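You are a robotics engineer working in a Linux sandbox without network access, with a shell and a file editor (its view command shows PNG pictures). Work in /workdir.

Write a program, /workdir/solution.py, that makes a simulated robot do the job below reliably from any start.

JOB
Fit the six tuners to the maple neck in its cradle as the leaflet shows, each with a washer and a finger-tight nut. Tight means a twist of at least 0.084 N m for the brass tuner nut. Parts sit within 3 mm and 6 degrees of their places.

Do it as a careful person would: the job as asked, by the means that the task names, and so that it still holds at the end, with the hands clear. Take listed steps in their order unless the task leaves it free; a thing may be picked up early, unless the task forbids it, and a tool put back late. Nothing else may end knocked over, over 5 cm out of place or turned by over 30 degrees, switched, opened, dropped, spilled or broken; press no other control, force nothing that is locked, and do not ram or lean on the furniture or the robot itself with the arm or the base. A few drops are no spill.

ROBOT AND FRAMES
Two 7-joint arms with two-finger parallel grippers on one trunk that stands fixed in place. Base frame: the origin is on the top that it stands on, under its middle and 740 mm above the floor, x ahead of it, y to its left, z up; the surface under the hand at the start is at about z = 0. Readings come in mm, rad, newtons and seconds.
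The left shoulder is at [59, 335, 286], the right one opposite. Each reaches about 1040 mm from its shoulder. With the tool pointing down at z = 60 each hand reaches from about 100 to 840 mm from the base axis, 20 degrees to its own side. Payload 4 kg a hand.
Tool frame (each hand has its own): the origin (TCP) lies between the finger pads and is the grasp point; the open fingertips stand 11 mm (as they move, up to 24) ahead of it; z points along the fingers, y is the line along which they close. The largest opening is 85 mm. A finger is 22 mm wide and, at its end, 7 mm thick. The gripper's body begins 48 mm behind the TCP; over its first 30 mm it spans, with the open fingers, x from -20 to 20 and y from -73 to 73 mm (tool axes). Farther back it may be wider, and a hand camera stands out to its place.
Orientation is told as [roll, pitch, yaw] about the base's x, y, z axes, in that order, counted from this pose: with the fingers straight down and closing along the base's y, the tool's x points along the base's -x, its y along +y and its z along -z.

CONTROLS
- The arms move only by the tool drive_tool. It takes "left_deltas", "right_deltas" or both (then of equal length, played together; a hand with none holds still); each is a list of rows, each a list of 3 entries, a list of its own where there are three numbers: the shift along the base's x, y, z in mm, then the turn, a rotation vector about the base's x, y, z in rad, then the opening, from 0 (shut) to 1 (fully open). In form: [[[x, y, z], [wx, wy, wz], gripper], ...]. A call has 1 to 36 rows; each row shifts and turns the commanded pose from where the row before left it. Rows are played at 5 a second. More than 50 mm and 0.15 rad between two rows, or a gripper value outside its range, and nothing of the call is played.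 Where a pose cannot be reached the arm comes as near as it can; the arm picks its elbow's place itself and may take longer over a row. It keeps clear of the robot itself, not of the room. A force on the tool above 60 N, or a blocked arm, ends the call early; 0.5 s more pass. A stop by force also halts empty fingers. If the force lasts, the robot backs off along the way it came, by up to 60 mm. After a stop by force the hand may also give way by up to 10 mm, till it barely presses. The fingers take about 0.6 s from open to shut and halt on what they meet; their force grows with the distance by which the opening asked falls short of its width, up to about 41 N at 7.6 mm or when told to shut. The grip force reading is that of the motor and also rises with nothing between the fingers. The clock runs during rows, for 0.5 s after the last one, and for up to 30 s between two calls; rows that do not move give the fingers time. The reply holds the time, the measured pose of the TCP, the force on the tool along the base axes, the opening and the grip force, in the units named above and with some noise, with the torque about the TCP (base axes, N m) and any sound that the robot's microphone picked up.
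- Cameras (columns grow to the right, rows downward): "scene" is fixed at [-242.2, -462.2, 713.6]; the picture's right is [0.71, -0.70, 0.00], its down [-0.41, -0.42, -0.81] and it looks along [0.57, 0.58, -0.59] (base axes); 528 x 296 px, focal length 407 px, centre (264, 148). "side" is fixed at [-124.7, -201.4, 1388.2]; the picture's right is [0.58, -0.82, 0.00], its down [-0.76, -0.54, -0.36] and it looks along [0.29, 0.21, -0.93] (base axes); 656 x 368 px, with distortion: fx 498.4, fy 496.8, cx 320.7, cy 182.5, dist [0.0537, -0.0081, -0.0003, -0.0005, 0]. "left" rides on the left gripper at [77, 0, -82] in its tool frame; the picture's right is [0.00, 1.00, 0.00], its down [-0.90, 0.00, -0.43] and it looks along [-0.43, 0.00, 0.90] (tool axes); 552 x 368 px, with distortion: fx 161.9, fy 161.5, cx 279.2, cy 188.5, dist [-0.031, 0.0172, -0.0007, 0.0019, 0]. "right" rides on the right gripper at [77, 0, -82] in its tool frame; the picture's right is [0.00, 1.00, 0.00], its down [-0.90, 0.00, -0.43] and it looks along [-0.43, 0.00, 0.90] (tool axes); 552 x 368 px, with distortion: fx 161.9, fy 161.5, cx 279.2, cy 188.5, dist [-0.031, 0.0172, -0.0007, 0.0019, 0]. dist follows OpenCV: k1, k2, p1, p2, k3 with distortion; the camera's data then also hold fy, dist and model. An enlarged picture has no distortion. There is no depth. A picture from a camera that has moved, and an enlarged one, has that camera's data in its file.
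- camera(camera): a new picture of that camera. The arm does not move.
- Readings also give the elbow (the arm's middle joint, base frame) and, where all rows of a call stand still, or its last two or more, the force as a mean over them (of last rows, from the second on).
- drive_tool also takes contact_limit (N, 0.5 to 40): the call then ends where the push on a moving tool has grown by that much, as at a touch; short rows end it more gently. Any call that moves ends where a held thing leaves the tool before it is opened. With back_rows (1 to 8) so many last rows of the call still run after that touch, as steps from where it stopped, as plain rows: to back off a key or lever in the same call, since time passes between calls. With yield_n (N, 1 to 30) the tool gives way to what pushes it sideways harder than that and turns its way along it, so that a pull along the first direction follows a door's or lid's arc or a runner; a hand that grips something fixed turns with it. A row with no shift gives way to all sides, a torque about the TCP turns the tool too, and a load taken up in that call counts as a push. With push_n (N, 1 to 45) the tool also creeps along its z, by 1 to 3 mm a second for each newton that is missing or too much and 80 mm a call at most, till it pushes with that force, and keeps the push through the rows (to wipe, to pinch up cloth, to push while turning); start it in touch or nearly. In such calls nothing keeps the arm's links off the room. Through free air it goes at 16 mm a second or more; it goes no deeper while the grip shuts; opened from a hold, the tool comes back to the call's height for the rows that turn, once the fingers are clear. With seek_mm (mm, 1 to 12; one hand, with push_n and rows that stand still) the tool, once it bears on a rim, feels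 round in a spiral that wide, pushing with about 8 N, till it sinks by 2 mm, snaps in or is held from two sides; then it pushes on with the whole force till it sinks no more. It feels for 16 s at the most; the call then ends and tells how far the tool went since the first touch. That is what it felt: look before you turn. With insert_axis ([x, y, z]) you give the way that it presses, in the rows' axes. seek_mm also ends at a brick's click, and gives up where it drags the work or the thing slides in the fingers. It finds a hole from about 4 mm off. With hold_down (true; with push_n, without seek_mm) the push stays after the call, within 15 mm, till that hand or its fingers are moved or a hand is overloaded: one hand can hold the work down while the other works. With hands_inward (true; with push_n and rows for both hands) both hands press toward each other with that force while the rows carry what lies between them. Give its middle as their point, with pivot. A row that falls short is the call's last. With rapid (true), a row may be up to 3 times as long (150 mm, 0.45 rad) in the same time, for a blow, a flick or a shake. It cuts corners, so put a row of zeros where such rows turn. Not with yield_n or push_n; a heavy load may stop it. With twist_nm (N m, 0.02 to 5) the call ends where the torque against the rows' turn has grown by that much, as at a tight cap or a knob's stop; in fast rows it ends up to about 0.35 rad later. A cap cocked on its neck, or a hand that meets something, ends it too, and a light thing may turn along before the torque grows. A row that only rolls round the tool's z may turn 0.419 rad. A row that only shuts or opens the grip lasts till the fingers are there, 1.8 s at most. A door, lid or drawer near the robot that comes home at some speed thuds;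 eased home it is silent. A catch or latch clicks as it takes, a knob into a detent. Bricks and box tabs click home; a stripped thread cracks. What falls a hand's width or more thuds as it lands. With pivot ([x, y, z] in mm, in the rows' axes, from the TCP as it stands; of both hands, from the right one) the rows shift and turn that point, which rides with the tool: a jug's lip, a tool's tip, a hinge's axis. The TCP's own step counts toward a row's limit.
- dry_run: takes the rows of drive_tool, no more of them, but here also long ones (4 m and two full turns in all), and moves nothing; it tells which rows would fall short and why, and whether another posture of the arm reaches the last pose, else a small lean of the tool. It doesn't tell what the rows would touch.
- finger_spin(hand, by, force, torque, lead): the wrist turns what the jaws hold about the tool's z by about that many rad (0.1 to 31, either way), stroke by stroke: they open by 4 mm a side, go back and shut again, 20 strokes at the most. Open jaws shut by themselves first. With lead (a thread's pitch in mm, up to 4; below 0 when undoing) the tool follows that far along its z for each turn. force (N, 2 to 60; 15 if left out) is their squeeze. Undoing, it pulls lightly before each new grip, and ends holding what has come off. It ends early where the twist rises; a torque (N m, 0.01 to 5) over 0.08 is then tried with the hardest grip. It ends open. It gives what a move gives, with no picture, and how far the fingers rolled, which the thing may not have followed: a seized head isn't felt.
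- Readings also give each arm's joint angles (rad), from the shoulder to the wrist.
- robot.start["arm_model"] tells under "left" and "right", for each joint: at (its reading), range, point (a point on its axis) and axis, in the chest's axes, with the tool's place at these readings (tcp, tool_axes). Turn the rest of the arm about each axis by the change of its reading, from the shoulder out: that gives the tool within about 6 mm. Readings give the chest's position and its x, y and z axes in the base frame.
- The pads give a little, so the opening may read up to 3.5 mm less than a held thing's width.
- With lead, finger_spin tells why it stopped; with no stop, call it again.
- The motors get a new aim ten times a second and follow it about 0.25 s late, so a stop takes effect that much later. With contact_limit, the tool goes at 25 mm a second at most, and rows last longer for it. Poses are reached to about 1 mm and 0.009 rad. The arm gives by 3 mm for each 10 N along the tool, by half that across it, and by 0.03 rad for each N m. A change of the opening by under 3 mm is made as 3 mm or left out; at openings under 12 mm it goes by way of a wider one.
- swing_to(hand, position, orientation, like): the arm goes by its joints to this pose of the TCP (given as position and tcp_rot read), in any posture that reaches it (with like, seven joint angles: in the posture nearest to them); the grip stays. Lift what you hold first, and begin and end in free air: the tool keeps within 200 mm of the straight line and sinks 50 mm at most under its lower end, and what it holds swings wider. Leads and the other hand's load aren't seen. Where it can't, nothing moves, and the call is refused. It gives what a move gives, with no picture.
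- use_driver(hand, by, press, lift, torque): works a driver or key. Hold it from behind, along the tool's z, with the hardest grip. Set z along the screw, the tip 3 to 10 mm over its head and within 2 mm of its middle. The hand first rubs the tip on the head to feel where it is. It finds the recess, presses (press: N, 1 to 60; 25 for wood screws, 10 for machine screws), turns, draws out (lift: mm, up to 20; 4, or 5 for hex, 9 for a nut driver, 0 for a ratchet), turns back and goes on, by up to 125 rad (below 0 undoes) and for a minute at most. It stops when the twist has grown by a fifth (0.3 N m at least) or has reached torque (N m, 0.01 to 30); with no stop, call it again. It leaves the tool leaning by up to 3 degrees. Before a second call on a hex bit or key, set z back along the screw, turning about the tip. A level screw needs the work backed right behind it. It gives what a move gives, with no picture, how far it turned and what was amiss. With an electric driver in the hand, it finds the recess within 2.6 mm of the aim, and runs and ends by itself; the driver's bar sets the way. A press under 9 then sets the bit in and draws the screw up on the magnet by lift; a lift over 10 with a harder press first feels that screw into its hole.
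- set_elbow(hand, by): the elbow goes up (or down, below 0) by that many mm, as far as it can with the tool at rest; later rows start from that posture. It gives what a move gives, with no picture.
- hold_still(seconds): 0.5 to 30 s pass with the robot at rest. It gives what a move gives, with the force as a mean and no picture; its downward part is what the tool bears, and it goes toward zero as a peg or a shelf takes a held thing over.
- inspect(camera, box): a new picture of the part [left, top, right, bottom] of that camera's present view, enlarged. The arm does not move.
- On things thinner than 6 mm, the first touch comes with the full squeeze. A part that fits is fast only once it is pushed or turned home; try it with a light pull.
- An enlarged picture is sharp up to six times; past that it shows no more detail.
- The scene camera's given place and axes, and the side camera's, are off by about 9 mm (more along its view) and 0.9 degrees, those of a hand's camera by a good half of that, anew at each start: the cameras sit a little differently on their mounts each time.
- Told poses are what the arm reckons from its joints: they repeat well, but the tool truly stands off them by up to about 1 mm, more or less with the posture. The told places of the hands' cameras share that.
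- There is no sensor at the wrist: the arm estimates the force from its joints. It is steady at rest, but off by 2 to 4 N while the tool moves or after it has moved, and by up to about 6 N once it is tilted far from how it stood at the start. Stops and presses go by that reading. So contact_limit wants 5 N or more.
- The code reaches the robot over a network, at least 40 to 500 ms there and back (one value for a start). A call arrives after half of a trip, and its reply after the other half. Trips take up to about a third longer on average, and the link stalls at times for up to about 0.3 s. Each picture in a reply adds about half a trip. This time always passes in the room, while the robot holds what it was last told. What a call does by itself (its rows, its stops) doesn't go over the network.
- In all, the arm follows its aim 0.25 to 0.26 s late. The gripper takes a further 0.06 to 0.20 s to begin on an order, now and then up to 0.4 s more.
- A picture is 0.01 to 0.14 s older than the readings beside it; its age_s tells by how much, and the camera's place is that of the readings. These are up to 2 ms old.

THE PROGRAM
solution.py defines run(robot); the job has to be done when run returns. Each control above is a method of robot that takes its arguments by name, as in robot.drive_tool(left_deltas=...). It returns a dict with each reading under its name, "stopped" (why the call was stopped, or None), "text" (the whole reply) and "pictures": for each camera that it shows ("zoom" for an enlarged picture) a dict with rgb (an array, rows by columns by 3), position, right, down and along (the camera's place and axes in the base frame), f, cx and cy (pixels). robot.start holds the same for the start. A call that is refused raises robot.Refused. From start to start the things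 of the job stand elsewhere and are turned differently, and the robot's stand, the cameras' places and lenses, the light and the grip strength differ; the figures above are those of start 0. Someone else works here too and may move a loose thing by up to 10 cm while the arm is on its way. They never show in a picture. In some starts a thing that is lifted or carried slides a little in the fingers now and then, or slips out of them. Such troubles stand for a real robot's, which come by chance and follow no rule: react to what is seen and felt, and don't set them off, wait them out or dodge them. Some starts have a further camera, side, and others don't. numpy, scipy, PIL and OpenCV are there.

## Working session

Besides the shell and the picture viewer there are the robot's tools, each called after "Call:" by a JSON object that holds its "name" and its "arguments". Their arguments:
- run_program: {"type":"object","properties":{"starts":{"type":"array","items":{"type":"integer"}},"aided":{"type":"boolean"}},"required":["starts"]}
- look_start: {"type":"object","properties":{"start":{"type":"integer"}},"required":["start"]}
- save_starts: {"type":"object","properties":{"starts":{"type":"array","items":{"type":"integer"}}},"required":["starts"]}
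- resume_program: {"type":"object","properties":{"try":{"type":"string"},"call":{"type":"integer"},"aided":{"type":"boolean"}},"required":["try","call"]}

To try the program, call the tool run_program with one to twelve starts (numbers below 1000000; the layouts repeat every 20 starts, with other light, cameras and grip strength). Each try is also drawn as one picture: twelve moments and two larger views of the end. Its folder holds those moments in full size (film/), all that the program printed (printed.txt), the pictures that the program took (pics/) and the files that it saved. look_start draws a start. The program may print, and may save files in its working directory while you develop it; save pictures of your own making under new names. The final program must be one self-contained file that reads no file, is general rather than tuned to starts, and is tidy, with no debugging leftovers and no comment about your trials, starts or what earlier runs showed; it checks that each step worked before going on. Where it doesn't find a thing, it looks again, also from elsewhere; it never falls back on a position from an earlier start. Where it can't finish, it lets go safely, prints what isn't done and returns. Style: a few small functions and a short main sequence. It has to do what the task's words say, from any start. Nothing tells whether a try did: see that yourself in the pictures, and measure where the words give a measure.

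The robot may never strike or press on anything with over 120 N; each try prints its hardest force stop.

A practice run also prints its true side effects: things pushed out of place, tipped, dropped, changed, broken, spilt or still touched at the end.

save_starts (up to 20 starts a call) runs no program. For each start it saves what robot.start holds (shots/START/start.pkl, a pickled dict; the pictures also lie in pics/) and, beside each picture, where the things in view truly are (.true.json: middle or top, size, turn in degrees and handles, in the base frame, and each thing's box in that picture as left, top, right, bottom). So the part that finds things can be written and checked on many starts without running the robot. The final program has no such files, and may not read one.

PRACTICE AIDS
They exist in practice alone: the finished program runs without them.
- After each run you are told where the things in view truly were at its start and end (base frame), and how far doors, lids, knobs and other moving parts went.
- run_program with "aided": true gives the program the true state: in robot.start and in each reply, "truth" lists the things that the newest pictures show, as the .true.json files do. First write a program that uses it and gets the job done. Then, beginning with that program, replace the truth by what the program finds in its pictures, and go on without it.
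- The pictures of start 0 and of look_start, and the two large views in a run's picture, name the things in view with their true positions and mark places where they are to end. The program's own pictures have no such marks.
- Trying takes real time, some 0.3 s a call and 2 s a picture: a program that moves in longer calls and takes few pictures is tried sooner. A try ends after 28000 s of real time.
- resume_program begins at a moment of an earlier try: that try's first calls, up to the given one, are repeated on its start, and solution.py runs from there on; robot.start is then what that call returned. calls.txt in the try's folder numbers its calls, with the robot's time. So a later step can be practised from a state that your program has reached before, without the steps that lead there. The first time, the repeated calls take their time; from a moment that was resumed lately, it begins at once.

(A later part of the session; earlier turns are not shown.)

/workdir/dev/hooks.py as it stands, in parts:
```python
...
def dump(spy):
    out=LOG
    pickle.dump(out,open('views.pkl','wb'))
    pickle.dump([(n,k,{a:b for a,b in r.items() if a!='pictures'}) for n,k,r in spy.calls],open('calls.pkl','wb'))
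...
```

```bash
cd /workdir && sed -n 930,1440p solution.py
```

```text
                        key=score_of)
            view = look(bench.left, rough.pose[:3, 3], 220, size, heading)
            spread = ON_MAT if np.allclose(rough.pose[2], frames[0][2]) else 2 * FREELY
            seen = find(view, shape, turned(rough.pose, (-1, 0, 1)), 50, spread)
            if seen.score > .6:
                return seen.pose
    raise Trouble(f'the {name} is not to be seen')


def look_round(arm, point, size):
    """Close pictures of point, from over it and from two sides, so that heights can be told."""
    views = [look(arm, point, 110, size)]
    sides = [moved(arm.aim, arm.aim[:3, :2] @ by * [1, 1, 0]) for by in ((70, 0), (20, 65), (20, -65), (-50, 0))]
    for side in itertools.islice(filter(arm.may_reach, sides), 2):
        arm.travel(side)
        views.append(arm.view(point, size))
    return views


def hunt(bench, near, spot, size):
    """Looks for a lost part, outward from near. spot gives the matches within some reach of a point in pictures."""
    arm = bench.left
    arm.opening = FULL
    cells = [np.array([x, y, 0]) + (*near[:2], 10) for x in range(-780, 781, 130) for y in range(-780, 781, 130)]
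    cells = [cell for cell in cells if -240 < cell[0] < bench.leaflet[0] + 110 and cell[1] < bench.nest[1, 3] + 490
             and norm((cell - arm.shoulder)[:2]) < 780]
    while bench.looks:
        for cell in sorted(cells, key=lambda cell: norm(cell[:2] - near[:2])):
            with suppress(Trouble):
                for rough in spot([look(arm, cell, 200, 240, bench.looks[0])], cell, 95):
                    point = middle_of(rough)
                    close = spot(look_round(arm, point, size), point, 20)
                    if close:
                        return close[0]
        bench.looks.pop(0)
    raise Trouble('a part is lost')


def middle_of(sighting):
    return place(sighting.pose, sighting.shape(np.array([50., 60., 200.]))[:, 0].mean(0))


def distinct(sightings, least, distance=25.):
    """The good sightings, best first, and of those in one place only the best."""
    best = []
    for seen in sorted(sightings, key=score_of, reverse=True):
        if seen.score > least and all(norm(middle_of(seen) - middle_of(other)) > distance for other in best):
            best.append(seen)
    return best


def note_tuners(bench, sightings):
    for new in sightings:
        twins = [old for old in bench.loose if apart(old.pose @ pose(18), new.pose @ pose(18)) < 22]
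        if new.score > max([.54] + [old.score for old in twins]):
            bench.loose = [old for old in bench.loose if not any(old is twin for twin in twins)] + [new]



# ---------------------------------------------------------------- tuners

POST_OPENING = 26.
POST_GRIPS = [tool((0, 0, 13 + 11 * abs(np.sin(tilt * DEG))), heading, tilt * DEG)
              for heading in HEADINGS for tilt in (0, 9, -9, 15, -15, 21, -21, 27, -27, 33, -33)]
SEATING_GRIPS = [grip for grip in POST_GRIPS if np.cos(yaw_of(grip)) < .3]  # the camera sees the key
ATTITUDES = [pose(pitch=np.arccos(1 - (k + .5) / 110)) @ pose(yaw=2.4 * k) @ inv(pose(*MIDDLE))
             for k in range(200)]  # evenly spread, all but upside down
JIGGLES = [pose(*MIDDLE, *turn) @ inv(pose(*MIDDLE)) for turn in .17 * np.r_[np.eye(3), -np.eye(3)]]
HOLDS = [  # post, key and housing: a point on each, the axes along which the jaws may close on it, their opening
    ((0, 0, 28), (1, 1, 0), 20), ((35, 6, 5.5), (0, 0, 1), 18), ((2, 1.5, 5.5), (0, 1, 0), 32),
    ((35, 6, 5.5), (0, 1, 0), 32), ((0, 0, 42), (1, 1, 0), 18)]
NUDGES = [(0, 0), (.6, 0), (0, .7), (0, -.7), (-.7, 0), (.8, .8), (.8, -.8), (-.8, .8), (-.8, -.8), (1.4, 0)]


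def stands_at(tuner, goal):
    """Whether a sighting shows the tuner upright at goal. One picture tells heights less well than the rest."""
    ends = [(0, 0, 0), (0, 0, 45), (35, 0, 0)]
    return tuner.score > .39 and norm((place(tuner.pose, ends) - place(goal, ends)) * (1, 1, .4), axis=1).max() < 3.3


def sight_tuner(view, shape, guess, others=()):
    """A closer look at a tuner that may lean."""
    leans = [(0, 0), (.25, 0), (-.25, 0), (0, .25), (0, -.25)]
    found = [find(view, shape, [guess @ pose(0, 0, 12, 0, *by) @ pose(z=-12)], 9, FREELY, others) for by in leans]
    return max(found, key=lambda seen: seen.score - .15 * lean(inv(guess) @ seen.pose))


def sight_held(view, shape, guess):
    """A look at a tuner in the fingers or in a pocket, which may have slid."""
    kept, slid = find(view, shape, [guess], 9, UPRIGHT), sight_tuner(view, shape, guess)
    return slid if slid.score > kept.score + .06 else kept


def parts_of(tuner):
    return [(tuner.pose @ np.diag([1, SIDES[tuner.shape], 1, 1]), *part) for part in PARTS]


def underside(tuner):
    """The point right under a tuner's middle, as low as its lowest part."""
    lowest = place(parts_of(tuner)[0][0], np.concatenate([KEY, HOUSING, KNOB]))[:, 2].min()
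    return np.r_[place(tuner.pose, MIDDLE)[:2], lowest]


def match_tuners(view, point, reach, attitudes):
    """Yields rough matches for a tuner near point, however it lies, in groups by place and the best first."""
    x, y, z = view.eye(pose(*point[:2], 20))
    facing = pose(*point[:2], 20, np.arctan2(y, x), np.arctan2(np.hypot(x, y), z))
    frames, matches = [facing @ pose(yaw=angle * DEG) for angle in range(0, 360, 10)], []
    for shape, attitude in itertools.product(FALLEN.values(), attitudes):
        edges = shape(view.eye(facing @ attitude))
        found = search(view, [(lambda eye: edges, frame @ attitude) for frame in frames], facing, reach, 3)
        matches += [match._replace(shape=shape) for match in found if match.score > .25]
    matches.sort(key=score_of, reverse=True)
    while matches:
        here = [norm((match.pose - matches[0].pose) @ (*MIDDLE, 1)) < 30 for match in matches]
        yield list(itertools.compress(matches, here))
        matches = list(itertools.compress(matches, np.logical_not(here)))


def refine_tuner(views, match):
    """Fits a match in the first picture, and takes its height from the others."""
    seen = fit(views[:1], match.shape, match.pose, LOOSELY, 2)
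    if len(views) == 1:
        return seen
    middle = place(seen.pose, MIDDLE)
    ray = views[0].camera[:3, 3] - middle
    starts = [moved(seen.pose, ray * (z - middle[2]) / ray[2]) for z in range(4, 56, 3)]
    start = max(starts, key=lambda start: sum(clarity(view, seen.shape, start) for view in views[1:]))
    seen = fit(views, seen.shape, start, LOOSELY, 2)
    return seen._replace(score=seen.score * (underside(seen)[2] > -4 and lean(seen.pose) < 150 * DEG))


def if_standing(views, tuner):
    """Fits a tuner anew if it stands, or nearly so."""
    shape, (x, y, z) = TUNERS[SIDES[tuner.shape]], tuner.pose[:3, 3]
    if lean(tuner.pose) < 7 * DEG and z < 2.5:
        return fit(views, shape, pose(x, y, 0, yaw_of(tuner.pose)), ON_MAT)
    return fit(views, shape, tuner.pose, FREELY) if lean(tuner.pose) < 25 * DEG else tuner


def spot_tuners(bench, views, point, reach):
    """Tuners near point that are not yet known."""
    known = bench.loose + [Sighting(1, pocket, TUNERS[key[0]]) for key, pocket in bench.seated.items()]
    for view, tuner in itertools.product(views, known):
        for frame, low, high in parts_of(tuner):
            view.hide(frame, *zip(low - 1.5, high + 1.5))
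    if len(views) == 1:
        groups = itertools.islice(match_tuners(views[0], point, reach, ATTITUDES[::2]), 3)
        return distinct([refine_tuner(views, match) for group in groups for match in group[:8]], .48)
    found = [refine_tuner(views, match) for match in next(match_tuners(views[0], point, reach, ATTITUDES), [])[:40]]
    for _ in range(2):
        for seen in distinct(found, .4, 0)[:3]:
            found += [refine_tuner(views, seen._replace(pose=seen.pose @ jiggle)) for jiggle in JIGGLES]
    return [if_standing(views, tuner) for tuner in distinct(found, .46)]


def count_tuners(bench, near):
    """Checks which pockets are filled, and looks for the tuners that are missing."""
    bench.left.opening = FULL
    view = look(bench.left, bench.nest[:3, 3], 130, 170)
    nest = find(view, nest_shape, [bench.nest], 9, ON_MAT)
    if nest.score > .4:
        bench.nest = nest.pose
    bench.seated = {key: pocket for key, pocket in pockets(bench).items()
                    if stands_at(sight_held(view, TUNERS[key[0]], pocket), pocket)}
    while len(bench.seated) + len(bench.loose) < 6:
        tuner = hunt(bench, near, partial(spot_tuners, bench), 180)
        filled = {key: pocket for key, pocket in pockets(bench).items()
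                  if tuner.shape is TUNERS[key[0]] and stands_at(tuner, pocket)}
        bench.seated.update(filled)
        bench.loose += [] if filled else [tuner]


def pockets(bench):
    return {key: bench.nest @ seat for key, seat in SEATS.items()}


def clear_grips(bench, tuner, grips, opening):
    return [grip for grip in grips if is_clear(bench, tuner.pose @ grip, opening, parts_of(tuner))]


def take_tuner(arm, tuner, grip, opening):
    """Picks a tuner up; gives its pose in the hand."""
    arm.bench.tried.append(tuner.pose @ grip)
    arm.opening = opening
    arm.bench.use(arm).travel(moved(tuner.pose @ grip, UP * 45))
    on_mat = abs(tuner.pose[2, 3]) + lean(tuner.pose) < .01
    view = arm.view(place(tuner.pose, MIDDLE), 90 if on_mat else 150)
    seen = find(view, tuner.shape, [tuner.pose], 12, ON_MAT if on_mat else NEARLY)
    if seen.score < .3:
        raise Trouble('a tuner is not where it was')
    goal = seen.pose @ grip
    arm.move(moved(goal, UP * 36))
    if arm.drive(straight(arm.aim, goal, 4 if on_mat else 1.4), contact_limit=10) and arm.pose[2, 3] > goal[2, 3] + 4:
        raise Trouble('the fingers met something beside a tuner')
    held = inv(arm.pose) @ seen.pose
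    arm.grip(0)
    if not 2 < arm.width < opening - 5:
        raise Trouble('the fingers missed a tuner')
    return held


def seat_tuner(arm, shape, held, pocket):
    """Carries the tuner to its pocket and lowers it in."""
    bench, aim = arm.bench, pocket
    arm.travel(moved(pocket @ inv(held), UP * 12))
    for nudge in NUDGES:
        view = arm.view(pocket[:3, 3], 130)
        seen = sight_held(view, shape, arm.pose @ held)
        nest = find(view, nest_shape, [bench.nest])
        if seen.score < .28:
            raise Trouble('a tuner has slid in the fingers')
        held = inv(arm.pose) @ seen.pose
        if nest.score > .4:
            aim = nest.pose @ inv(bench.nest) @ pocket
        arm.move(aim @ pose(*nudge, 9) @ inv(held))
        short = arm.feel(aim @ pose(*nudge, -2) @ inv(held))
        if short < 4.8:
            break
        arm.rise(6)
    else:
        raise Trouble('a tuner does not go into its pocket')
    arm.grip(POST_OPENING)
    arm.rise(45)
    seen = sight_tuner(arm.view(place(pocket, MIDDLE), 90), shape, aim)
    if not stands_at(seen, aim):
        raise Trouble('a tuner does not stand in its pocket')


def relocate(bench, tuner, grips, goals, opening=POST_OPENING):
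    """Sets a tuner down at one of the goals on the mat; tells whether there is a way to do that."""
    chosen = plan(bench, tuner.pose, clear_grips(bench, tuner, grips, opening), goals)
    if not chosen:
        return False
    arm, grip, goal = chosen
    aim = goal @ inv(take_tuner(arm, tuner, grip, opening))
    arm.travel(moved(aim, UP * 14))
    arm.feel(moved(aim, UP * -8))
    arm.grip(opening + 8)
    arm.rise(45)
    return True


def fetch(bench, tuner):
    """Grips a tuner wherever the fingers find room, and leaves it where the hand can move more freely."""
    spots = bench.bare_spots(tuner.pose[:3, 3])
    spots.sort(key=lambda spot: abs(norm(spot - bench.left.shoulder) - 500) // 70)
    goals = [pose(*spot, yaw) @ moved(tuner.pose, -underside(tuner)) for spot in spots[:40] for yaw in HEADINGS[3::3]]
    frame = parts_of(tuner)[0][0]
    for depth, square, (point, across, opening) in itertools.product((7, 3), (.96, .8), HOLDS):
        hands = [tool(place(frame, point) + UP * (11 * abs(np.sin(tilt)) - depth), heading, tilt)
                 for heading in HEADINGS for tilt in np.arange(-36, 37, 12) * DEG]
        grips = [inv(tuner.pose) @ hand for hand in hands if norm(hand[:3, 1] @ frame[:3, :3] * across) > square]
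        if relocate(bench, tuner, grips, goals, opening):
            return
    bench.tried.clear()
    raise Trouble('a tuner is out of reach')


def set_upright(bench, tuner):
    """Takes a fallen tuner across its post, and tips it up till it drops onto its base."""
    post = tuner.pose[:3, 2]
    bearing = np.arctan2(post[1], post[0])
    hands = [tool(place(tuner.pose, (0, 0, 16 + 11 * np.cos(tilt))) + UP * (11 * np.sin(tilt) - depth),
                  bearing + np.pi * (way < 0), way * tilt)
             for depth in (8, 5) for tilt in np.arange(0, 61, 10) * DEG for way in (1, -1)]
    tipped = pose(pitch=15 * DEG - lean(tuner.pose)) @ pose(yaw=-bearing) @ tuner.pose
    tipped[:3, 3] = UP * 3
    goals = [pose(*spot, bearing + yaw) @ tipped
             for spot in bench.bare_spots(tuner.pose[:3, 3])[::2] for yaw in HEADINGS[::2]]
    return relocate(bench, tuner, [inv(tuner.pose) @ hand for hand in hands], goals)


def stopovers(bench, goals):
    """Places on the mat from which a tuner can be taken to one of the goals."""
    seatings = [(arm, grip) for grip in sorted(SEATING_GRIPS, key=lambda grip: abs(tilt_of(grip)))
                for arm in bench.arms if any(arm.may_reach(goal @ grip) for goal in goals)][:8]
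    stops = [pose(*spot, yaw) for spot in bench.bare_spots(bench.nest[:3, 3])[:60] for yaw in HEADINGS[::4]]
    return [stop for stop in stops if sum(arm.may_reach(stop @ grip) for arm, grip in seatings) > len(seatings) / 2]


def fit_tuner(bench, tuner):
    """Takes the tuner to a pocket, or else to where it can be gripped better."""
    if tuner.shape in FALLEN.values():
        return set_upright(bench, tuner) or fetch(bench, tuner)
    free = {key: pocket for key, pocket in pockets(bench).items()
            if tuner.shape is TUNERS[key[0]] and key not in bench.seated}
    chosen = plan(bench, tuner.pose, clear_grips(bench, tuner, SEATING_GRIPS, POST_OPENING), free.values())
    if not chosen:
        return relocate(bench, tuner, POST_GRIPS, stopovers(bench, free.values())) or fetch(bench, tuner)
    arm, grip, pocket = chosen
    seat_tuner(arm, tuner.shape, take_tuner(arm, tuner, grip, POST_OPENING), pocket)
    bench.seated.update({key: pocket for key in free if free[key] is pocket})


def fit_tuners(bench):
    count_tuners(bench, bench.nest[:3, 3])
    for _ in range(30):
        if len(bench.seated) == 6:
            return
        bench.loose.sort(key=lambda tuner: (tuner.shape in TUNERS.values(), apart(tuner.pose, bench.nest)))
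        succeeds(fit_tuner, bench, bench.loose.pop(0))
        if len(bench.seated) + len(bench.loose) < 6 or not bench.loose:
            count_tuners(bench, bench.latest.aim[:3, 3])
    raise Trouble('a tuner cannot be brought into its pocket')


# ---------------------------------------------------------------- the neck

NECK_LIFT = 105.  # with the headstock's face this high, the neck clears the posts even if it sags
IN_HANDS = np.array([2, 2, 2, .01, .01, .01])


def neck_grip(y, heading, tilt, depth=6.):
    return tool((0, y, 11 * abs(np.sin(tilt * DEG)) - depth), heading * DEG, tilt * DEG, 74 if y > -90 else 48)


HEAD_GRIPS = [neck_grip(-21, -90, tilt, depth) for tilt in range(-15, 16, 5) for depth in (12.5, 6)] + [
    neck_grip(y, -90, tilt) for y in range(-110, -201, -30) for tilt in range(20, 36, 5)]
HEEL_GRIPS = [neck_grip(y, heading, tilt)
              for y in range(-440, -279, 40) for heading in (90, -90) for tilt in range(-24, 25, 12)]


def lifted(neck):
    return moved(neck, UP * (NECK_LIFT - neck[2, 3]))


def cradled(nest):
    """The neck's pose in the cradle."""
    return nest @ pose(0, 1.5, 19.5)


def plan_neck(bench):
    """A grip for each hand, with which both can take the neck all the way."""
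    stops = [bench.neck, *straight(lifted(bench.neck), lifted(cradled(bench.nest)), 60), cradled(bench.nest)]

    def cost(grips):
        head, heel = grips
        blocked = sum(not is_clear(bench, bench.neck @ grip, FULL) for grip in grips)
        leaning = 2 * abs(tilt_of(head)) + 3 * abs(tilt_of(heel))
        return (heel[1, 3] - 2 * head[1, 3] + 10 * head[2, 3]) / 100 + leaning + 10 * blocked

    def works(grips):
        head, heel = (place(grip, HULL[:, :3]) for grip in grips)
        if (norm(head[:, None] - heel, axis=2) - HULL[:, 3:] - HULL[:, 3]).min() < 45:
            return False
        return not any(arm.strain(stop @ grip) for stop in stops for arm, grip in zip(bench.arms, grips))

    grips = cheapest(itertools.product(HEAD_GRIPS, HEEL_GRIPS), cost, works)
    if grips is None:
        raise Trouble('the neck is out of reach')
    return grips


def carry(bench, neck, goal, stride=25., **options):
    """Moves both hands so that the neck between them goes from its pose to goal."""
    way = straight(neck, goal, stride)
    return bench.drive({arm: [step @ inv(neck) @ arm.aim for step in way] for arm in bench.arms}, **options)


def both_grip(bench, opening):
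    for arm in bench.arms:
        arm.opening = opening
    bench.drive({arm: [arm.aim] for arm in bench.arms})


def sight_neck(bench):
    """Finds the neck afresh. It may have been moved, or dropped onto something."""
    left, rolls = bench.left, np.array([0, 14, -14, 28, -28, 42, -42]) * DEG
    guesses = [pose(*bench.neck[:2, 3], z, pitch=roll) for z in np.arange(14.5, 75, 15) for roll in rolls]
    head = find_again(bench, 'neck', head_shape, guesses, 200)
    views = [look(left, place(head, (0, y, 0)), 200, 330, 0.) for y in (-20, -160)]
    head = find(views[0], head_shape, [head]).pose
    level = fit(views, neck_shape, pose(*head[:2, 3], 15, yaw_of(head)), ON_MAT)
    askew = max((fit(views, neck_shape, head @ pose(roll=slope), FREELY, 2.5) for slope in np.arange(-2, 3) * .04),
                key=score_of)
    bench.neck = level.pose if level.score > askew.score - .1 else askew.pose


def aim_at_posts(bench, grip):
    """Looks at the nest as the left hand will stand over it; gives the neck's goal."""
    left = bench.use(bench.left)
    left.travel(lifted(cradled(bench.nest)) @ grip)
    nest = find(left.view(bench.nest[:3, 3], 170), nest_shape, [bench.nest])
    return cradled(nest.pose if nest.score > .35 else bench.nest)


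def take_neck(bench, grips):
    """Grips the neck with both hands; gives its pose in the left one."""
    left, hands = bench.left, dict(zip(bench.arms, grips))
    for arm, grip in hands.items():
        arm.opening = FULL
        arm.travel(moved(bench.neck @ grip, UP * 45))
    seen = find(left.view(place(bench.neck, (0, -20, 0)), 170), head_shape, [bench.neck])
    if seen.score < .5:
        raise Trouble('the neck is not where it was')
    for arm, grip in hands.items():
        arm.move(moved(seen.pose @ grip, UP * 30))
    bench.shift(hands, UP * -30, 5, contact_limit=10)
    if max(arm.miss(seen.pose @ grip) for arm, grip in hands.items()) > 4:
        bench.tried += [seen.pose @ grip for grip in grips]
        raise Trouble('the fingers met something beside the neck')
    held = inv(left.pose) @ seen.pose
    both_grip(bench, 0)
    if not all(38 < arm.width < 80 for arm in hands):
        raise Trouble('the fingers missed the neck')
    return held


def lower_neck(bench, held, goal):
    """Lowers the held neck over the posts; tells whether it went all the way."""
    left, stages = bench.left, (NECK_LIFT - goal[2, 3], 46, 20, -4)
    carry(bench, left.aim @ held, lifted(goal))
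    for height, stop in zip(stages, stages[1:]):
        view = left.view(place(goal, (0, 0, height)), 150)
        seen = max((find(view, head_shape, [moved(left.pose @ held, UP * -sag)], 9, IN_HANDS) for sag in (0, 7, 14)),
                   key=score_of)
        if seen.score < .4:
            raise Trouble('the neck has slid in the fingers')
        held, begin = inv(left.pose) @ seen.pose, moved(goal, UP * min(height - 3, (seen.pose - goal)[2, 3]))
        carry(bench, left.aim @ held, begin)
        carry(bench, begin, moved(goal, UP * stop), 1.5, contact_limit=12)
        if (left.pose @ held - goal)[2, 3] > max(stop, 0) + 2.5:
            carry(bench, left.aim @ held, lifted(left.aim @ held), 5)
            return False
    return True


def move_neck(bench, rest):
    """Takes the neck to the cradle; if it has fallen on the tuners or does not go over them, back to its rest."""
    sight_neck(bench)
    left, grips, fallen = bench.left, plan_neck(bench), apart(bench.neck, bench.nest) < 120
    goal = aim_at_posts(bench, grips[0])
    held = take_neck(bench, grips)
    try:
        carry(bench, left.aim @ held, lifted(left.aim @ held))
        if fallen or not any(lower_neck(bench, held, goal @ pose(*nudge)) for nudge in NUDGES[:5]):
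            carry(bench, left.aim @ held, lifted(rest))
            raise Trouble('the neck has to be set aside')
    finally:
        bench.neck = moved(goal, (left.pose @ held - goal)[:3, 3] * [1, 1, 0])
    both_grip(bench, FULL)
    bench.shift(bench.arms, UP * 60)


def is_cradled(bench):
    goal = cradled(bench.nest)
    bench.left.opening = FULL
    view = look(bench.left, goal[:3, 3], 150, 170)
    seen = find(view, posts_shape, [goal], 9, IN_HANDS)
    outline = fit([view], outline_shape, seen.pose, NEARLY)
    if min(seen.score, outline.score) < .45 or norm((outline.pose - goal)[:3, 3]) > 4:
        return False
    bench.neck = moved(goal, (seen.pose - goal)[:3, 3])
    return True


def fit_neck(bench):
    rest = bench.neck
    for _ in range(7):
        succeeds(move_neck, bench, rest)
        if is_cradled(bench):
            return
        if apart(bench.neck, bench.nest) > 120:
            fit_tuners(bench)
    raise Trouble('the neck cannot be brought into the cradle')


# ---------------------------------------------------------------- washers and nuts

TILTS = np.array([0, 4, -4, 8, -8, 12, -12, 16, -16, 21, -21]) * DEG
POST = 19.5  # how far a post stands out of the headstock
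IN_FINGERS = np.array([2, 1, .3, .03, .01, .003])
ON_POST = np.array([.5, .5, 1, .2, 0, 0])
# Heights are those of the top face. A ring is let go at release above the headstock and slides on toward seat.
# It counts as seen there if its shape on_post scores least. give tells how far it may be off in the fingers.
Kind = namedtuple('Kind', 'name shape on_post least size thickness peg seat release give grips')
WASHERS = Kind('washer', washer_shape, washer_rim, least=.23, size=16, thickness=1.6, peg=-21, seat=1.6, release=5.4,
               give=IN_FINGERS, grips=[tool((0, 0, -4.5), h, tilt, 16) for h in HEADINGS[::4] for tilt in TILTS])
NUTS = Kind('nut', nut_shape, nut_shape, least=.4, size=13, thickness=6, peg=21, seat=7.6, release=14,
            give=IN_FINGERS, grips=[tool((0, 0, -5.5), h, tilt, 13) for h in HEADINGS[::4] for tilt in TILTS])
JUTTING = WASHERS._replace(  # a washer that juts over a corner, with its x pointing inward
    release=9, grips=[pose(1, 0, -1.6, 0, tilt * DEG) @ tool((-11, 0, -4.4), heading, 0, 16)
                      for tilt in range(0, 25, 3) for heading in (np.pi, 0)])


def pegs(bench, kind):
    return [bench.rack @ pose(kind.peg, y, kind.thickness - WASHERS.thickness) for y in range(-100, 101, 40)]


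def foot_of(neck, hole):
    """The place where a post leaves the headstock."""
    return pose(*place(neck, (*hole, 0)))


def goals_at(bench, kind, hole):
    return [foot_of(bench.neck, hole) @ pose(0, 0, kind.release, heading) for heading in HEADINGS]


def posts_shift(bench, view):
    """How far off their known places a picture shows the posts; not at all if it does not show them."""
    seen = find(view, posts_shape, [bench.neck], 4)
    return (seen.pose - bench.neck)[:3, 3] * (seen.score > .25)


def sight_on_post(arm, kind, hole):
    """A look at the washer or nut on a post; gives the match, and how far it is above its seat."""
    view = arm.view(place(arm.bench.neck, (*hole, 8)), 90)
    foot = moved(foot_of(arm.bench.neck, hole), posts_shift(arm.bench, view))
    heights, turns = ((0, 2.5, 5, 7.5), (0, 20, 40)) if kind.name == 'nut' else ((0, 4, 8), (0,))
    seen = max((fit([view], kind.on_post, foot @ pose(0, 0, kind.seat + z, turn * DEG), ON_POST, 1)
```

```bash
cd /workdir && sed -n 1440,1945p solution.py
```

```text
    seen = max((fit([view], kind.on_post, foot @ pose(0, 0, kind.seat + z, turn * DEG), ON_POST, 1)
                for z in heights for turn in turns), key=score_of)
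    return seen, seen.pose[2, 3] - foot[2, 3] - kind.seat


def is_on_post(arm, kind, hole):
    return sight_on_post(arm, kind, hole)[0].score > kind.least


def look_at_post(bench, hole):
    """Brings the left hand's camera to where it has a clear view of a post."""
    arm, foot = bench.left, foot_of(bench.neck, hole)
    stands = [foot @ tool((0, 0, 30), heading, tilt) for tilt in TILTS for heading in HEADINGS]
    stand = cheapest(stands, lambda stand: abs(tilt_of(stand)) + .1 * np.cos(arm.polar(stand)[3]), arm.may_reach)
    if stand is None:
        raise Trouble('a post cannot be looked at')
    arm.opening = 40
    bench.use(arm).travel(stand)
    return arm


def take_ring(arm, kind, ring, grip):
    """Picks a washer or a nut up; gives its pose in the hand."""
    arm.bench.tried.append(ring @ grip)
    arm.opening = kind.size + 11
    arm.bench.use(arm).travel(moved(ring @ grip, UP * 22))
    seen = find(arm.view(ring[:3, 3], 70), kind.shape, [ring], 6, ON_MAT)
    if seen.score < .3:
        raise Trouble(f'a {kind.name} is not where it was')
    goal = seen.pose @ grip
    arm.move(moved(goal, UP * 12))
    arm.feel(goal)
    arm.grip(0)
    while kind is JUTTING and 16.3 < arm.width < 22 and norm((goal - arm.aim)[:3, 3]) < 3:  # they met the corner
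        back = moved(arm.aim, (15.2 - arm.width) / 2 * ring[:3, 0])
        arm.grip(kind.size + 8)
        arm.move(back)
        arm.grip(0)
    held = inv(arm.pose) @ seen.pose
    if abs(arm.width - kind.size) > 3.5:
        arm.grip(kind.size + 11)
        raise Trouble(f'the fingers missed a {kind.name}')
    return held


def put_ring(arm, kind, held, goal):
    """Lowers a held washer or nut over its post to goal, and lets go."""
    clear = POST + kind.thickness + 4 - kind.release
    arm.travel(moved(goal @ inv(held), UP * (clear + 10)))
    for nudge in NUDGES[:5]:
        view = arm.view(place(goal, (0, 0, clear)), 110)
        seen = find(view, kind.shape, [arm.pose @ held], 6, kind.give)
        if seen.score < .33:
            raise Trouble(f'a {kind.name} has slid in the fingers')
        held = inv(arm.pose) @ seen.pose
        aim = moved(goal, posts_shift(arm.bench, view)) @ pose(*nudge) @ inv(held)
        arm.move(moved(aim, UP * clear))
        short = arm.feel(aim)
        if short < 4.5:
            arm.grip(kind.size + 8)
            arm.rise(25)
            return
        arm.move(moved(aim, UP * (clear + 10)))
    raise Trouble(f'a {kind.name} does not go over its post')


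def fit_ring(bench, kind, ring, hole):
    """Takes a washer or a nut to a post; gives False if no hand can get at it."""
    chosen = plan(bench, ring, kind.grips, goals_at(bench, kind, hole))
    if chosen:
        arm, grip, goal = chosen
        put_ring(arm, kind, take_ring(arm, kind, ring, grip), goal)
        if not is_on_post(arm, kind, hole):
            raise Trouble(f'a {kind.name} is not to be seen on its post')
    return bool(chosen)


def sight_rack(bench, kind):
    """Finds the rack afresh; gives the pegs that carry a washer, or a nut."""
    bench.rack = find_again(bench, 'rack', board_shape, [bench.rack], 330)
    view = bench.left.view(bench.rack[:3, 3], 280)
    return [peg for peg in pegs(bench, kind) if find(view, kind.shape, turned(peg, (0, 20, -20)), 3, ON_MAT).score > .5]


def fit_spares(bench, kind, bare, near):
    """Takes what is on the pegs, or a part that has gone astray, to the bare posts, and strikes those off."""
    spares = sight_rack(bench, kind)
    if len(spares) < len(bare) and (kind is NUTS or not spares):  # a stray nut could be in the way of the others
        fit_stray(bench, kind, find_stray(bench, kind, near, spares), bare[0])
        bare.pop(0)
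        return
    for ring, hole in list(zip(spares, bare)):
        if not fit_ring(bench, kind, ring, hole):
            raise Trouble(f'a {kind.name} is out of reach')
        bare.remove(hole)


def fit_rings(bench, kind):
    """Brings a washer, or a nut, onto each post."""
    bare, near = list(HOLES), bench.neck[:3, 3]
    for _ in range(20):
        if not succeeds(fit_spares, bench, kind, bare, near):
            near = bench.latest.aim[:3, 3]
            bare = [hole for hole in bare if not is_on_post(look_at_post(bench, hole), kind, hole)]
        if not bare:
            return
        if not bench.looks:
            break
    raise Trouble(f'a {kind.name} cannot be brought onto its post')


def fit_washers(bench):
    fit_rings(bench, WASHERS)


def fit_nuts(bench):
    fit_rings(bench, NUTS)

# ---------------------------------------------------------------- dropped washers and nuts
# A flat washer is too thin to be pinched, so it is first dragged till it juts over a corner of
# the top that it lies on. A top is given by its corners, counterclockwise.

Corner = namedtuple('Corner', 'pose spread')  # x points inward, and each edge is spread off x by that angle
ANY_HEIGHT = np.array([2, 2, 6, .1, 0, 0])
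SLIDING = np.array([2, 2, 0, .02, 0, 0])
ASLANT = np.array([4, 4, 4, .2, .2, .2])
SLIGHTLY = np.array([.3, .3, .3, 0, 0, 0])
SHAKILY = np.array([1, 1, 1, .1, .04, .04])
FLAT = 18 * DEG  # a ring that leans more must rest on something
FINGERS = np.array([(x, y, z) for x in (-11, -4, 4, 11) for y in (-6.7, 0, 6.7) for z in (23.7, 14, 4)]
                   + list(itertools.product((-9, 0, 9), (-14, 14), (4, -10))))  # points on the shut fingers
HOOKS = [pose(0, 0, 0, heading, 14 * DEG, roll * DEG) @ tool((-9.5, 5 * np.sign(roll), 0), 0, 0, 0)
         for heading in HEADINGS for roll in (14, -14, 27, -27)]  # a corner of the shut fingers is at the origin
HOOK_CLEAR = 74.  # with that corner so high, the fingers can open over everything


def match_rings(views, shape, guesses, spread, reach, plausible):
    """Matches for a washer or a nut. All the pictures must show it in one place, or nearly."""
    level, found = pose(*guesses[0][:3, 3]), []
    matches = search(views[0], [(shape, guess) for guess in guesses], level, reach, 30)
    for match in itertools.islice(filter(plausible, matches), 8):
        joint = fit(views, shape, match.pose, spread)
        scores = [fit([view], shape, joint.pose, SLIGHTLY, .6).score for view in views]
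        found.append(joint._replace(score=np.mean(scores)))
    return list(filter(plausible, found))


def spot_rings(bench, kind, known, views, point, reach):
    """Washers, or nuts, that lie, lean or stand within reach of point, other than the known ones."""
    def shows_face(frame):
        return views[0].eye(frame)[2] > .28 * norm(views[0].eye(frame))

    def plausible(seen):
        sight, standing = views[0].eye(seen.pose), seen.shape is standing_nut_shape
        gap = gaps_to(bench.boxes(), place(seen.pose, [(0, 0, -6 * standing)]))[0]
        new = norm(np.cross(place(inv(seen.pose), known), sight), axis=1).min() > 6 * norm(sight)
        return new and shows_face(seen.pose) and (gap > 3 if standing else lean(seen.pose) < FLAT or gap < 7)

    levels = [pose(*point[:2], z) for z in (4, 19, 40, 55)]
    turns = range(0, 60, 15) if kind is NUTS else [0]
    slopes = [pose(0, 0, 2, heading, tilt * DEG) @ pose(yaw=turn * DEG)
              for heading in HEADINGS[::1 + (kind is NUTS)] for tilt in (35, 52, 68) for turn in turns]
    rests = [(kind.shape, turned(level, turns), ANY_HEIGHT) for level in levels]
    rests += [(kind.shape, list(filter(shows_face, level @ slopes)), ASLANT) for level in levels]
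    if kind is NUTS:
        rests += [(standing_nut_shape, turned(moved(level, UP * 9), range(0, 180, 10)), ANY_HEIGHT) for level in levels]
    return distinct([seen for rest in rests for seen in match_rings(views, *rest, reach, plausible)], .55, 12)


def find_stray(bench, kind, near, spares):
    """Looks for a washer or a nut that is not where it should be; gives its pose."""
    rings = spares if kind is NUTS else pegs(bench, NUTS)
    known = [ring[:3, 3] for ring in rings] + [place(bench.neck, (*hole, kind.seat)) for hole in HOLES]
    stray = hunt(bench, near, partial(spot_rings, bench, kind, known), 90)
    if stray.shape is kind.shape:
        return stray.pose
    faces = [side @ pose(3, 0, -6.5, 90 * DEG, 0, 90 * DEG) for side in turned(stray.pose, (0, 180))]
    return max(faces, key=lambda face: bench.gaps(place(face, [(0, 5, 15), (0, 20, 30)]), face[2, 3]).min())


def rim_grips(bench, kind, ring):
    """For each way of holding a stray ring by its rim, the firmest grip for which there is room."""
    others = [(foot_of(bench.neck, hole), (-7.5, -7.5, 0), (7.5, 7.5, kind.release)) for hole in HOLES if kind is NUTS]
    holds = [tool((x, 0, -depth), 0, 0, kind.size) for depth in (4, 2.4, 1) for x in (0, -4, 4, -7.5, 7.5)
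             if depth + kind.thickness > 3]
    downhill, grips = np.arctan2(-ring[2, 1], -ring[2, 0]), []
    for heading, tilt in itertools.product(downhill + HEADINGS, np.arange(-16, 49, 8) * DEG):
        way = pose(0, 0, -kind.thickness / 2, heading, tilt)
        if tilt < .55 * max(lean(ring), .6) and lean(ring @ way) < .35 + lean(ring) / 3:
            grips += itertools.islice((way @ hold for hold in holds
                                       if is_clear(bench, ring @ way @ hold, kind.size + 11, others)), 1)
    return grips


def rectangle(frame, low, high):
    return place(frame, [(x[0], y[1], high[2]) for x, y in ((low, low), (high, low), (high, high), (low, high))])


def inward_normals(top):
    along = np.roll(top, -1, 0) - top
    return np.cross(UP, along / norm(along, axis=1, keepdims=True))


def depth_in(top, points):
    """How far points lie inside a top's outline."""
    return (points @ inward_normals(top).T - (top * inward_normals(top)).sum(1)).min(-1)


def top_under(bench, point):
    """The headstock's face, the rack's board or the table, if a washer at point lies on that; else None."""
    if point[2] < 5.5:
        bench.table = find_table(bench) if bench.table is None else bench.table
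        return bench.table
    tops = [place(bench.neck, [(x, y, 0) for x, y in HEAD]), rectangle(bench.rack, *RACK[0])]
    return next((top for top in tops if depth_in(top, point) > 0 and abs(point[2] - top[0, 2] - 2) < 3.5), None)


def find_table(bench):
    """The table's top, as far as it belongs to this job; it is found by its near left corner."""
    guess, shape = pose(-120, bench.nest[1, 3] + 435, 0, -45 * DEG), corner_shape(45 * DEG, (2, 80))
    bench.left.opening = FULL
    for heading in LOOKS:
        view = look(bench.left, place(guess, (40, 0, 0)), 200, 330, heading)
        seen = find(view, shape, turned(guess, range(-4, 5, 2)), 90, SLIDING)
        if seen.score > .3:
            return rectangle(seen.pose @ pose(yaw=45 * DEG), (0, -3000, 0), (800, 0, 0))
    raise Trouble('the corner of the table is not to be seen')


def corners_of(bench, top, goals):
    """The corners of a top from which a jutting washer can be taken to one of the goals."""
    if top is None:
        return []
    normals, corners = inward_normals(top), []
    for point, before, after in zip(top, np.roll(normals, 1, 0), normals):
        x, y, _ = before + after
        corner = Corner(pose(*point, np.arctan2(y, x)), np.arccos(-before @ after) / 2)
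        room = bench.gaps(place(corner.pose, [(-4, -15, 0), (-4, 15, 0)]), point[2] + 2).min()
        if corner.spread < 1 and room > 11.5 and any(
                arm.may_reach(corner.pose @ pose(6) @ grip) and any(arm.may_reach(goal @ grip) for goal in goals)
                for arm in bench.arms for grip in JUTTING.grips):
            corners.append(corner)
    return corners


def route_over(bench, top, start, stops):
    """Points along a roomy way over a top, from start to one of the stops; and the number of that stop."""
    ends = np.array([start, *stops])[:, :2]
    ticks = [np.arange(low - 260, high + 260, 4) for low, high in zip(ends.min(0), ends.max(0))]
    grid = np.array(list(itertools.product(*ticks, start[2:])))
    cells = KDTree(grid[depth_in(top, grid) > 9])
    room = np.minimum(bench.gaps(cells.data + UP, start[2] + 2), depth_in(top, cells.data) + 6)
    toll = 1 + (30 / np.maximum(room - 5, .5)) ** 2
    graph = cells.sparse_distance_matrix(cells, 9.5, output_type='coo_matrix')
    graph.data *= toll[graph.row] + toll[graph.col]
    ends = cells.query(stops)[1]
    _, onward, _ = dijkstra(graph, indices=ends, min_only=True, return_predecessors=True)
    route = [cells.query(start)[1]]
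    while onward[route[-1]] >= 0:
        route.append(onward[route[-1]])
    return np.array([start, *cells.data[route[1:]]]), list(ends).index(route[-1])


def hook_for(bench, route, hooks):
    """The arm and the hook that can follow a route the farthest, and that part of the route."""
    options = []
    for hook in hooks:
        points = route[:, None] + place(hook, FINGERS)
        room = bench.gaps(points.reshape(-1, 3), route[0, 2] + 2).reshape(len(route), -1).min(1)
        for arm in bench.arms:
            hitches = (i for i, point in enumerate(route) if room[i] < .5 or not arm.may_reach(moved(hook, point)))
            part = route[:next(hitches, None)]
            if len(part) > 1:
                drawn = np.diff(part, axis=0)  # a hook holds best toward where it leans
                worth = norm(drawn, axis=1).sum() - drawn.sum(0) @ hook[:3, 2]
                options.append((worth * min(room[:len(part)].min(), 4), arm, hook, part))
    for _, arm, hook, part in sorted(options, key=lambda option: -option[0]):
        if arm.reaches(moved(hook, part[0]), then=[moved(hook, point) for point in part[1:]]):
            return arm, hook, part
    raise Trouble('a fallen part is out of reach')


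def sight_flat(arm, hook, point):
    """Looks at a flat washer near point from over its hook; gives the picture and where the washer is."""
    arm.bench.use(arm).grip(FULL)
    arm.travel(moved(hook, (*point[:2], HOOK_CLEAR)))
    view = arm.view(point, 100)
    seen = find(view, washer_shape, [pose(*point + UP * WASHERS.thickness)], 12, ON_MAT)
    if seen.score < .3:
        raise Trouble('a washer is not where it was')
    return view, seen.pose[:3, 3] - UP * WASHERS.thickness


def drag(arm, hook, route):
    """Hooks the ring at the start of a route by its hole and draws it along; gives where the hook ends."""
    arm.bench.use(arm).grip(0)
    arm.travel(moved(hook, (*route[0, :2], HOOK_CLEAR)))
    arm.drive(straight(arm.aim, moved(hook, route[0] + UP * 18), 6), contact_limit=10)
    touch = arm.feel(moved(hook, route[0] - UP * 4), 8) - 4
    stops = [moved(hook, point + UP * (touch - .8)) for point in route]  # any lower, it would draw the rack along
    arm.drive([step for a, b in zip([arm.aim] + stops, stops) for step in straight(a, b, 3)], contact_limit=15)
    end = np.r_[(arm.pose - hook)[:2, 3], route[0, 2]]
    arm.drive(straight(arm.aim, moved(arm.aim, UP * 8), 5))
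    arm.move(moved(hook, (*end[:2], HOOK_CLEAR)))
    return end


def jut_out(bench, point, corner):
    """Draws a washer that is near a corner on, till it juts over on both sides; gives its pose."""
    width = 8 / np.tan(corner.spread)  # this far in, the corner is as wide as the washer
    arm, hook, _ = hook_for(bench, np.array([point, corner.pose[:3, 3]]), HOOKS)
    lag, spare, end = np.zeros(3), 4., None
    for _ in range(8):
        view, point = sight_flat(arm, hook, point)
        seen = find(view, corner_shape(corner.spread, (12, 34), min(point[2], 14.5)), [corner.pose], 5, SLIDING)
        inside, aside, _ = place(inv(seen.pose), point)
        if seen.score < .3:
            raise Trouble('a corner is not where it was')
        if inside + abs(aside) / 3 < .86 * width and abs(aside) < 1.6:
            return seen.pose @ pose(inside, aside, WASHERS.thickness)
        if end is not None and norm(end - point) < 5.5:
            lag, spare = end - point, max(spare - 3, 0)
        goal = place(seen.pose, (.66 * width + spare, 0, 0))
        end = drag(arm, hook, np.array([point, goal]) + lag)
        point = end - lag
    raise Trouble('a washer does not get to a corner')


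def bring_to_corner(bench, point, goals):
    """Draws a flat washer, leg by leg, to a corner of the top that it lies on; gives its pose there."""
    hooks = HOOKS
    for _ in range(24):
        top = top_under(bench, point + UP * 2)
        corners = corners_of(bench, top, goals)
        if not corners:
            break
        route, index = route_over(bench, top, point, [place(corner.pose, (14, 0, 0)) for corner in corners])
        if apart(pose(*point), corners[index].pose) < 22:
            return jut_out(bench, point, corners[index])
        arm, hook, route = hook_for(bench, route[:20 if top is bench.table else 8], hooks)
        _, route[0] = sight_flat(arm, hook, point)
        _, point = sight_flat(arm, hook, drag(arm, hook, route))
        stuck = norm(point - route[0]) < 3
        hooks = [other for other in hooks if norm(turn_between(other, hook)) > .3] if stuck else HOOKS
        if depth_in(rectangle(bench.rack, *RACK[0]), point) > -20:
            sight_rack(bench, WASHERS)
    raise Trouble('a washer does not get to a corner')


def draw_clear(bench, kind, ring):
    """Draws a ring some way toward the bare mat."""
    base = ring[2, 3] - kind.thickness * ring[2, 2] - kind.size / 2 * np.sin(lean(ring))
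    start = np.r_[ring[:2, 3], base]
    route, _ = route_over(bench, rectangle(pose(*start), (-600, -600, 0), (600, 600, 0)), start,
                          bench.bare_spots(start)[:6])
    drag(*hook_for(bench, route[:7] + UP * (ring[2, 3] - 1.6 - base), HOOKS))


def fit_stray(bench, kind, ring, hole):
    """Takes a stray washer or nut to a post, or else draws it toward where there is more room."""
    top = top_under(bench, ring[:3, 3]) if kind is WASHERS and lean(ring) < FLAT else None
    goals = goals_at(bench, JUTTING, hole)
    if corners_of(bench, top, goals):
        stray, ring = JUTTING, bring_to_corner(bench, np.r_[ring[:2, 3], top[0, 2]], goals)
    else:
        stray = kind._replace(release=kind.thickness + 11, give=SHAKILY, grips=rim_grips(bench, kind, ring))
    if not fit_ring(bench, stray, ring, hole):
        draw_clear(bench, kind, ring)
        raise Trouble(f'a {kind.name} lay where it could not be gripped')


# ---------------------------------------------------------------- tightening

SIXTH = 60 * DEG
PITCH = 1.
DOWN = 2.3  # a nut that is seen no higher than this over its seat counts as run down


class Spanner:
    """A hand that works a nut. It swings clockwise about the post, from its start through its stroke."""

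    def __init__(self, arm, seat, heading, tilt, stroke):
        self.arm, self.seat, self.stroke, self.angle = arm, seat, stroke, 0.
        self.start = tool((0, 0, -4.8), heading, tilt, NUTS.size)

    def at(self, angle, sink=0.):
        return self.seat @ pose(z=-sink, yaw=-angle) @ self.start

    def way(self, a, b, sink=0.):
        shares = np.linspace(0, 1, int(abs(b - a) / .4) + 2)[1:]
        return [self.at(a + share * (b - a), share * sink) for share in shares]

    def fits(self):
        way = self.way(0, self.stroke)
        return not any(map(self.arm.strain, way)) and self.arm.reaches(self.at(0), then=way)

    def rise(self):
        self.arm.opening = NUTS.size + 8
        self.arm.bench.use(self.arm).travel(self.at(self.angle, -25))

    def straddle(self, nut):
        """Goes down with the open jaws square to the nut's flats."""
        self.angle = (yaw_of(self.start) - yaw_of(nut)) % SIXTH
        self.arm.move(self.at(self.angle, -18))
        if self.arm.feel(self.at(self.angle)) > 2.5:
            raise Trouble('the jaws do not go down round a nut')

    def turn(self, by, opening):
        """Turns the nut on, as far as the stroke allows; gives the jaws' width."""
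        end = min(self.angle + by, self.stroke)
        way = self.way(self.angle, end, .3 + PITCH * (end - self.angle) / (2 * np.pi))
        self.arm.opening, self.angle = opening, end
        if self.arm.drive([self.arm.aim] + way, rapid=True, twist_nm=.9):
            raise Trouble('the hand is held up at a nut')
        return self.arm.width

    def back(self):
        """Opens and swings back by whole sixths, to the next pair of flats."""
        begin = (self.angle + 1e-6) % SIXTH
        self.arm.opening = NUTS.size + 8
        self.arm.drive([self.arm.aim] + self.way(self.angle, begin), rapid=True)
        self.arm.settle(self.at(begin))
        self.angle = begin

    def run_down(self, turns):
        """Spins the nut with a light grip, by so many turns or till the jaws slip on it."""
        for _ in range(int(turns * 2 * np.pi / self.stroke) + 1):
            width = self.turn(self.stroke, NUTS.size - 3)
            self.back()
            if abs(width - NUTS.size) > .9:
                return

    def snug(self):
        """Turns on with the full grip. The nut is tight once its corners force the jaws apart."""
        narrowest = np.inf
        for _ in range(8):
            if self.angle > self.stroke - .01:
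                self.back()
                narrowest = np.inf
            if narrowest == np.inf:
                self.arm.grip(0)
                narrowest = self.arm.width
            width = self.turn(20 * DEG, 0)
            if narrowest > NUTS.size - 1.5 and width > narrowest + .9:
                return True
            narrowest = min(narrowest, width)
        return False


def spanner_for(bench, seat):
    """The most upright hand that can work a nut, with its longest stroke."""
    for tilt, sixths, arm, heading in itertools.product(TILTS, (4, 3, 2, 1), bench.arms, HEADINGS):
        spanner = Spanner(arm, seat, heading, tilt, sixths * SIXTH)
        if not arm.strain(spanner.at(0)) and spanner.fits():
            return spanner
    raise Trouble('a nut is out of reach')


def tighten(bench, hole):
    spanner = spanner_for(bench, foot_of(bench.neck, hole) @ pose(z=NUTS.seat))
    tight = False
    for _ in range(8):
        spanner.rise()
        nut, gap = sight_on_post(spanner.arm, NUTS, hole)
        if tight and gap < DOWN:
            return
        spanner.seat = pose(*nut.pose[:2, 3], spanner.seat[2, 3])
        spanner.straddle(nut.pose)
        try:
            if gap > DOWN:
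                spanner.run_down(gap / PITCH)
            tight = gap <= DOWN and spanner.snug()
        finally:
            spanner.arm.grip(NUTS.size + 8)
    raise Trouble('a nut does not get tight')


def tighten_nuts(bench):
    for hole in HOLES:
        if not any(succeeds(tighten, bench, hole) for _ in range(5)):
            raise Trouble('a nut cannot be tightened')


# ---------------------------------------------------------------- the job

def get_ready(bench):
    for arm in bench.arms[::-1]:
        for distance in (330, 400, 470):
            arm.park(distance)
            if arm.calibrate():
                break
        else:
            raise Trouble(f'the {arm.side} camera does not show the fingers')
    survey(bench)


def run(robot):
    bench = Bench(robot)
    steps = [('finding the parts', get_ready), ('the tuners', fit_tuners), ('the neck', fit_neck),
             ('the washers', fit_washers), ('the nuts', fit_nuts), ('tightening the nuts', tighten_nuts)]
    while steps and succeeds(steps[0][1], bench):
        steps.pop(0)
    for arm in bench.arms:
        with suppress(Trouble):
            arm.park()
    print('Not done: ' + ', '.join(name for name, _ in steps) if steps else 'All six tuners are fitted.')
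```

```bash
cd /workdir && cat dev/build.py | head -40; python3 - <<'E'
import re,ast
s=open('solution.py').read()
t=re.sub(r'\n+(# -{20,})',r'\n\n\n\1',s)
assert ast.dump(ast.parse(s))==ast.dump(ast.parse(t))
open('solution.py','w').write(t)
print(len(s.splitlines()),len(t.splitlines()))
E
cp solution.py final_057.py; grep -n "open(\|pickle\|truth\|savez\|imwrite" solution.py | head; md5sum solution.py
```

```text
import glob,sys,base64,pickle
def text(extra=(),final=False):
    out=''.join(open(f).read() for f in sorted(glob.glob('/workdir/src/*.py')))
    keep,drop=('  #F','  #D') if final else ('  #D','  #F')
    out='\n'.join(l[:-4] if l.endswith(keep) else l for l in out.split('\n') if not l.endswith(drop))
    for f in extra:
        if f.endswith('.pkl'):
            raw=open(f,'rb').read(); out+='\nSTATE=%r\n'%base64.b64encode(raw); print('resume at call',pickle.loads(raw)['call'])
        else: out+='\n'+open(f).read()
    return out
if __name__=='__main__':
    open('/workdir/solution.py','w').write((text(final=True) if sys.argv[1:]==['final'] else text(sys.argv[1:])).rstrip()+'\n')
1945 1948
0bf76f2bb897eaa2fd38b3f6a9e23d77  solution.py
```

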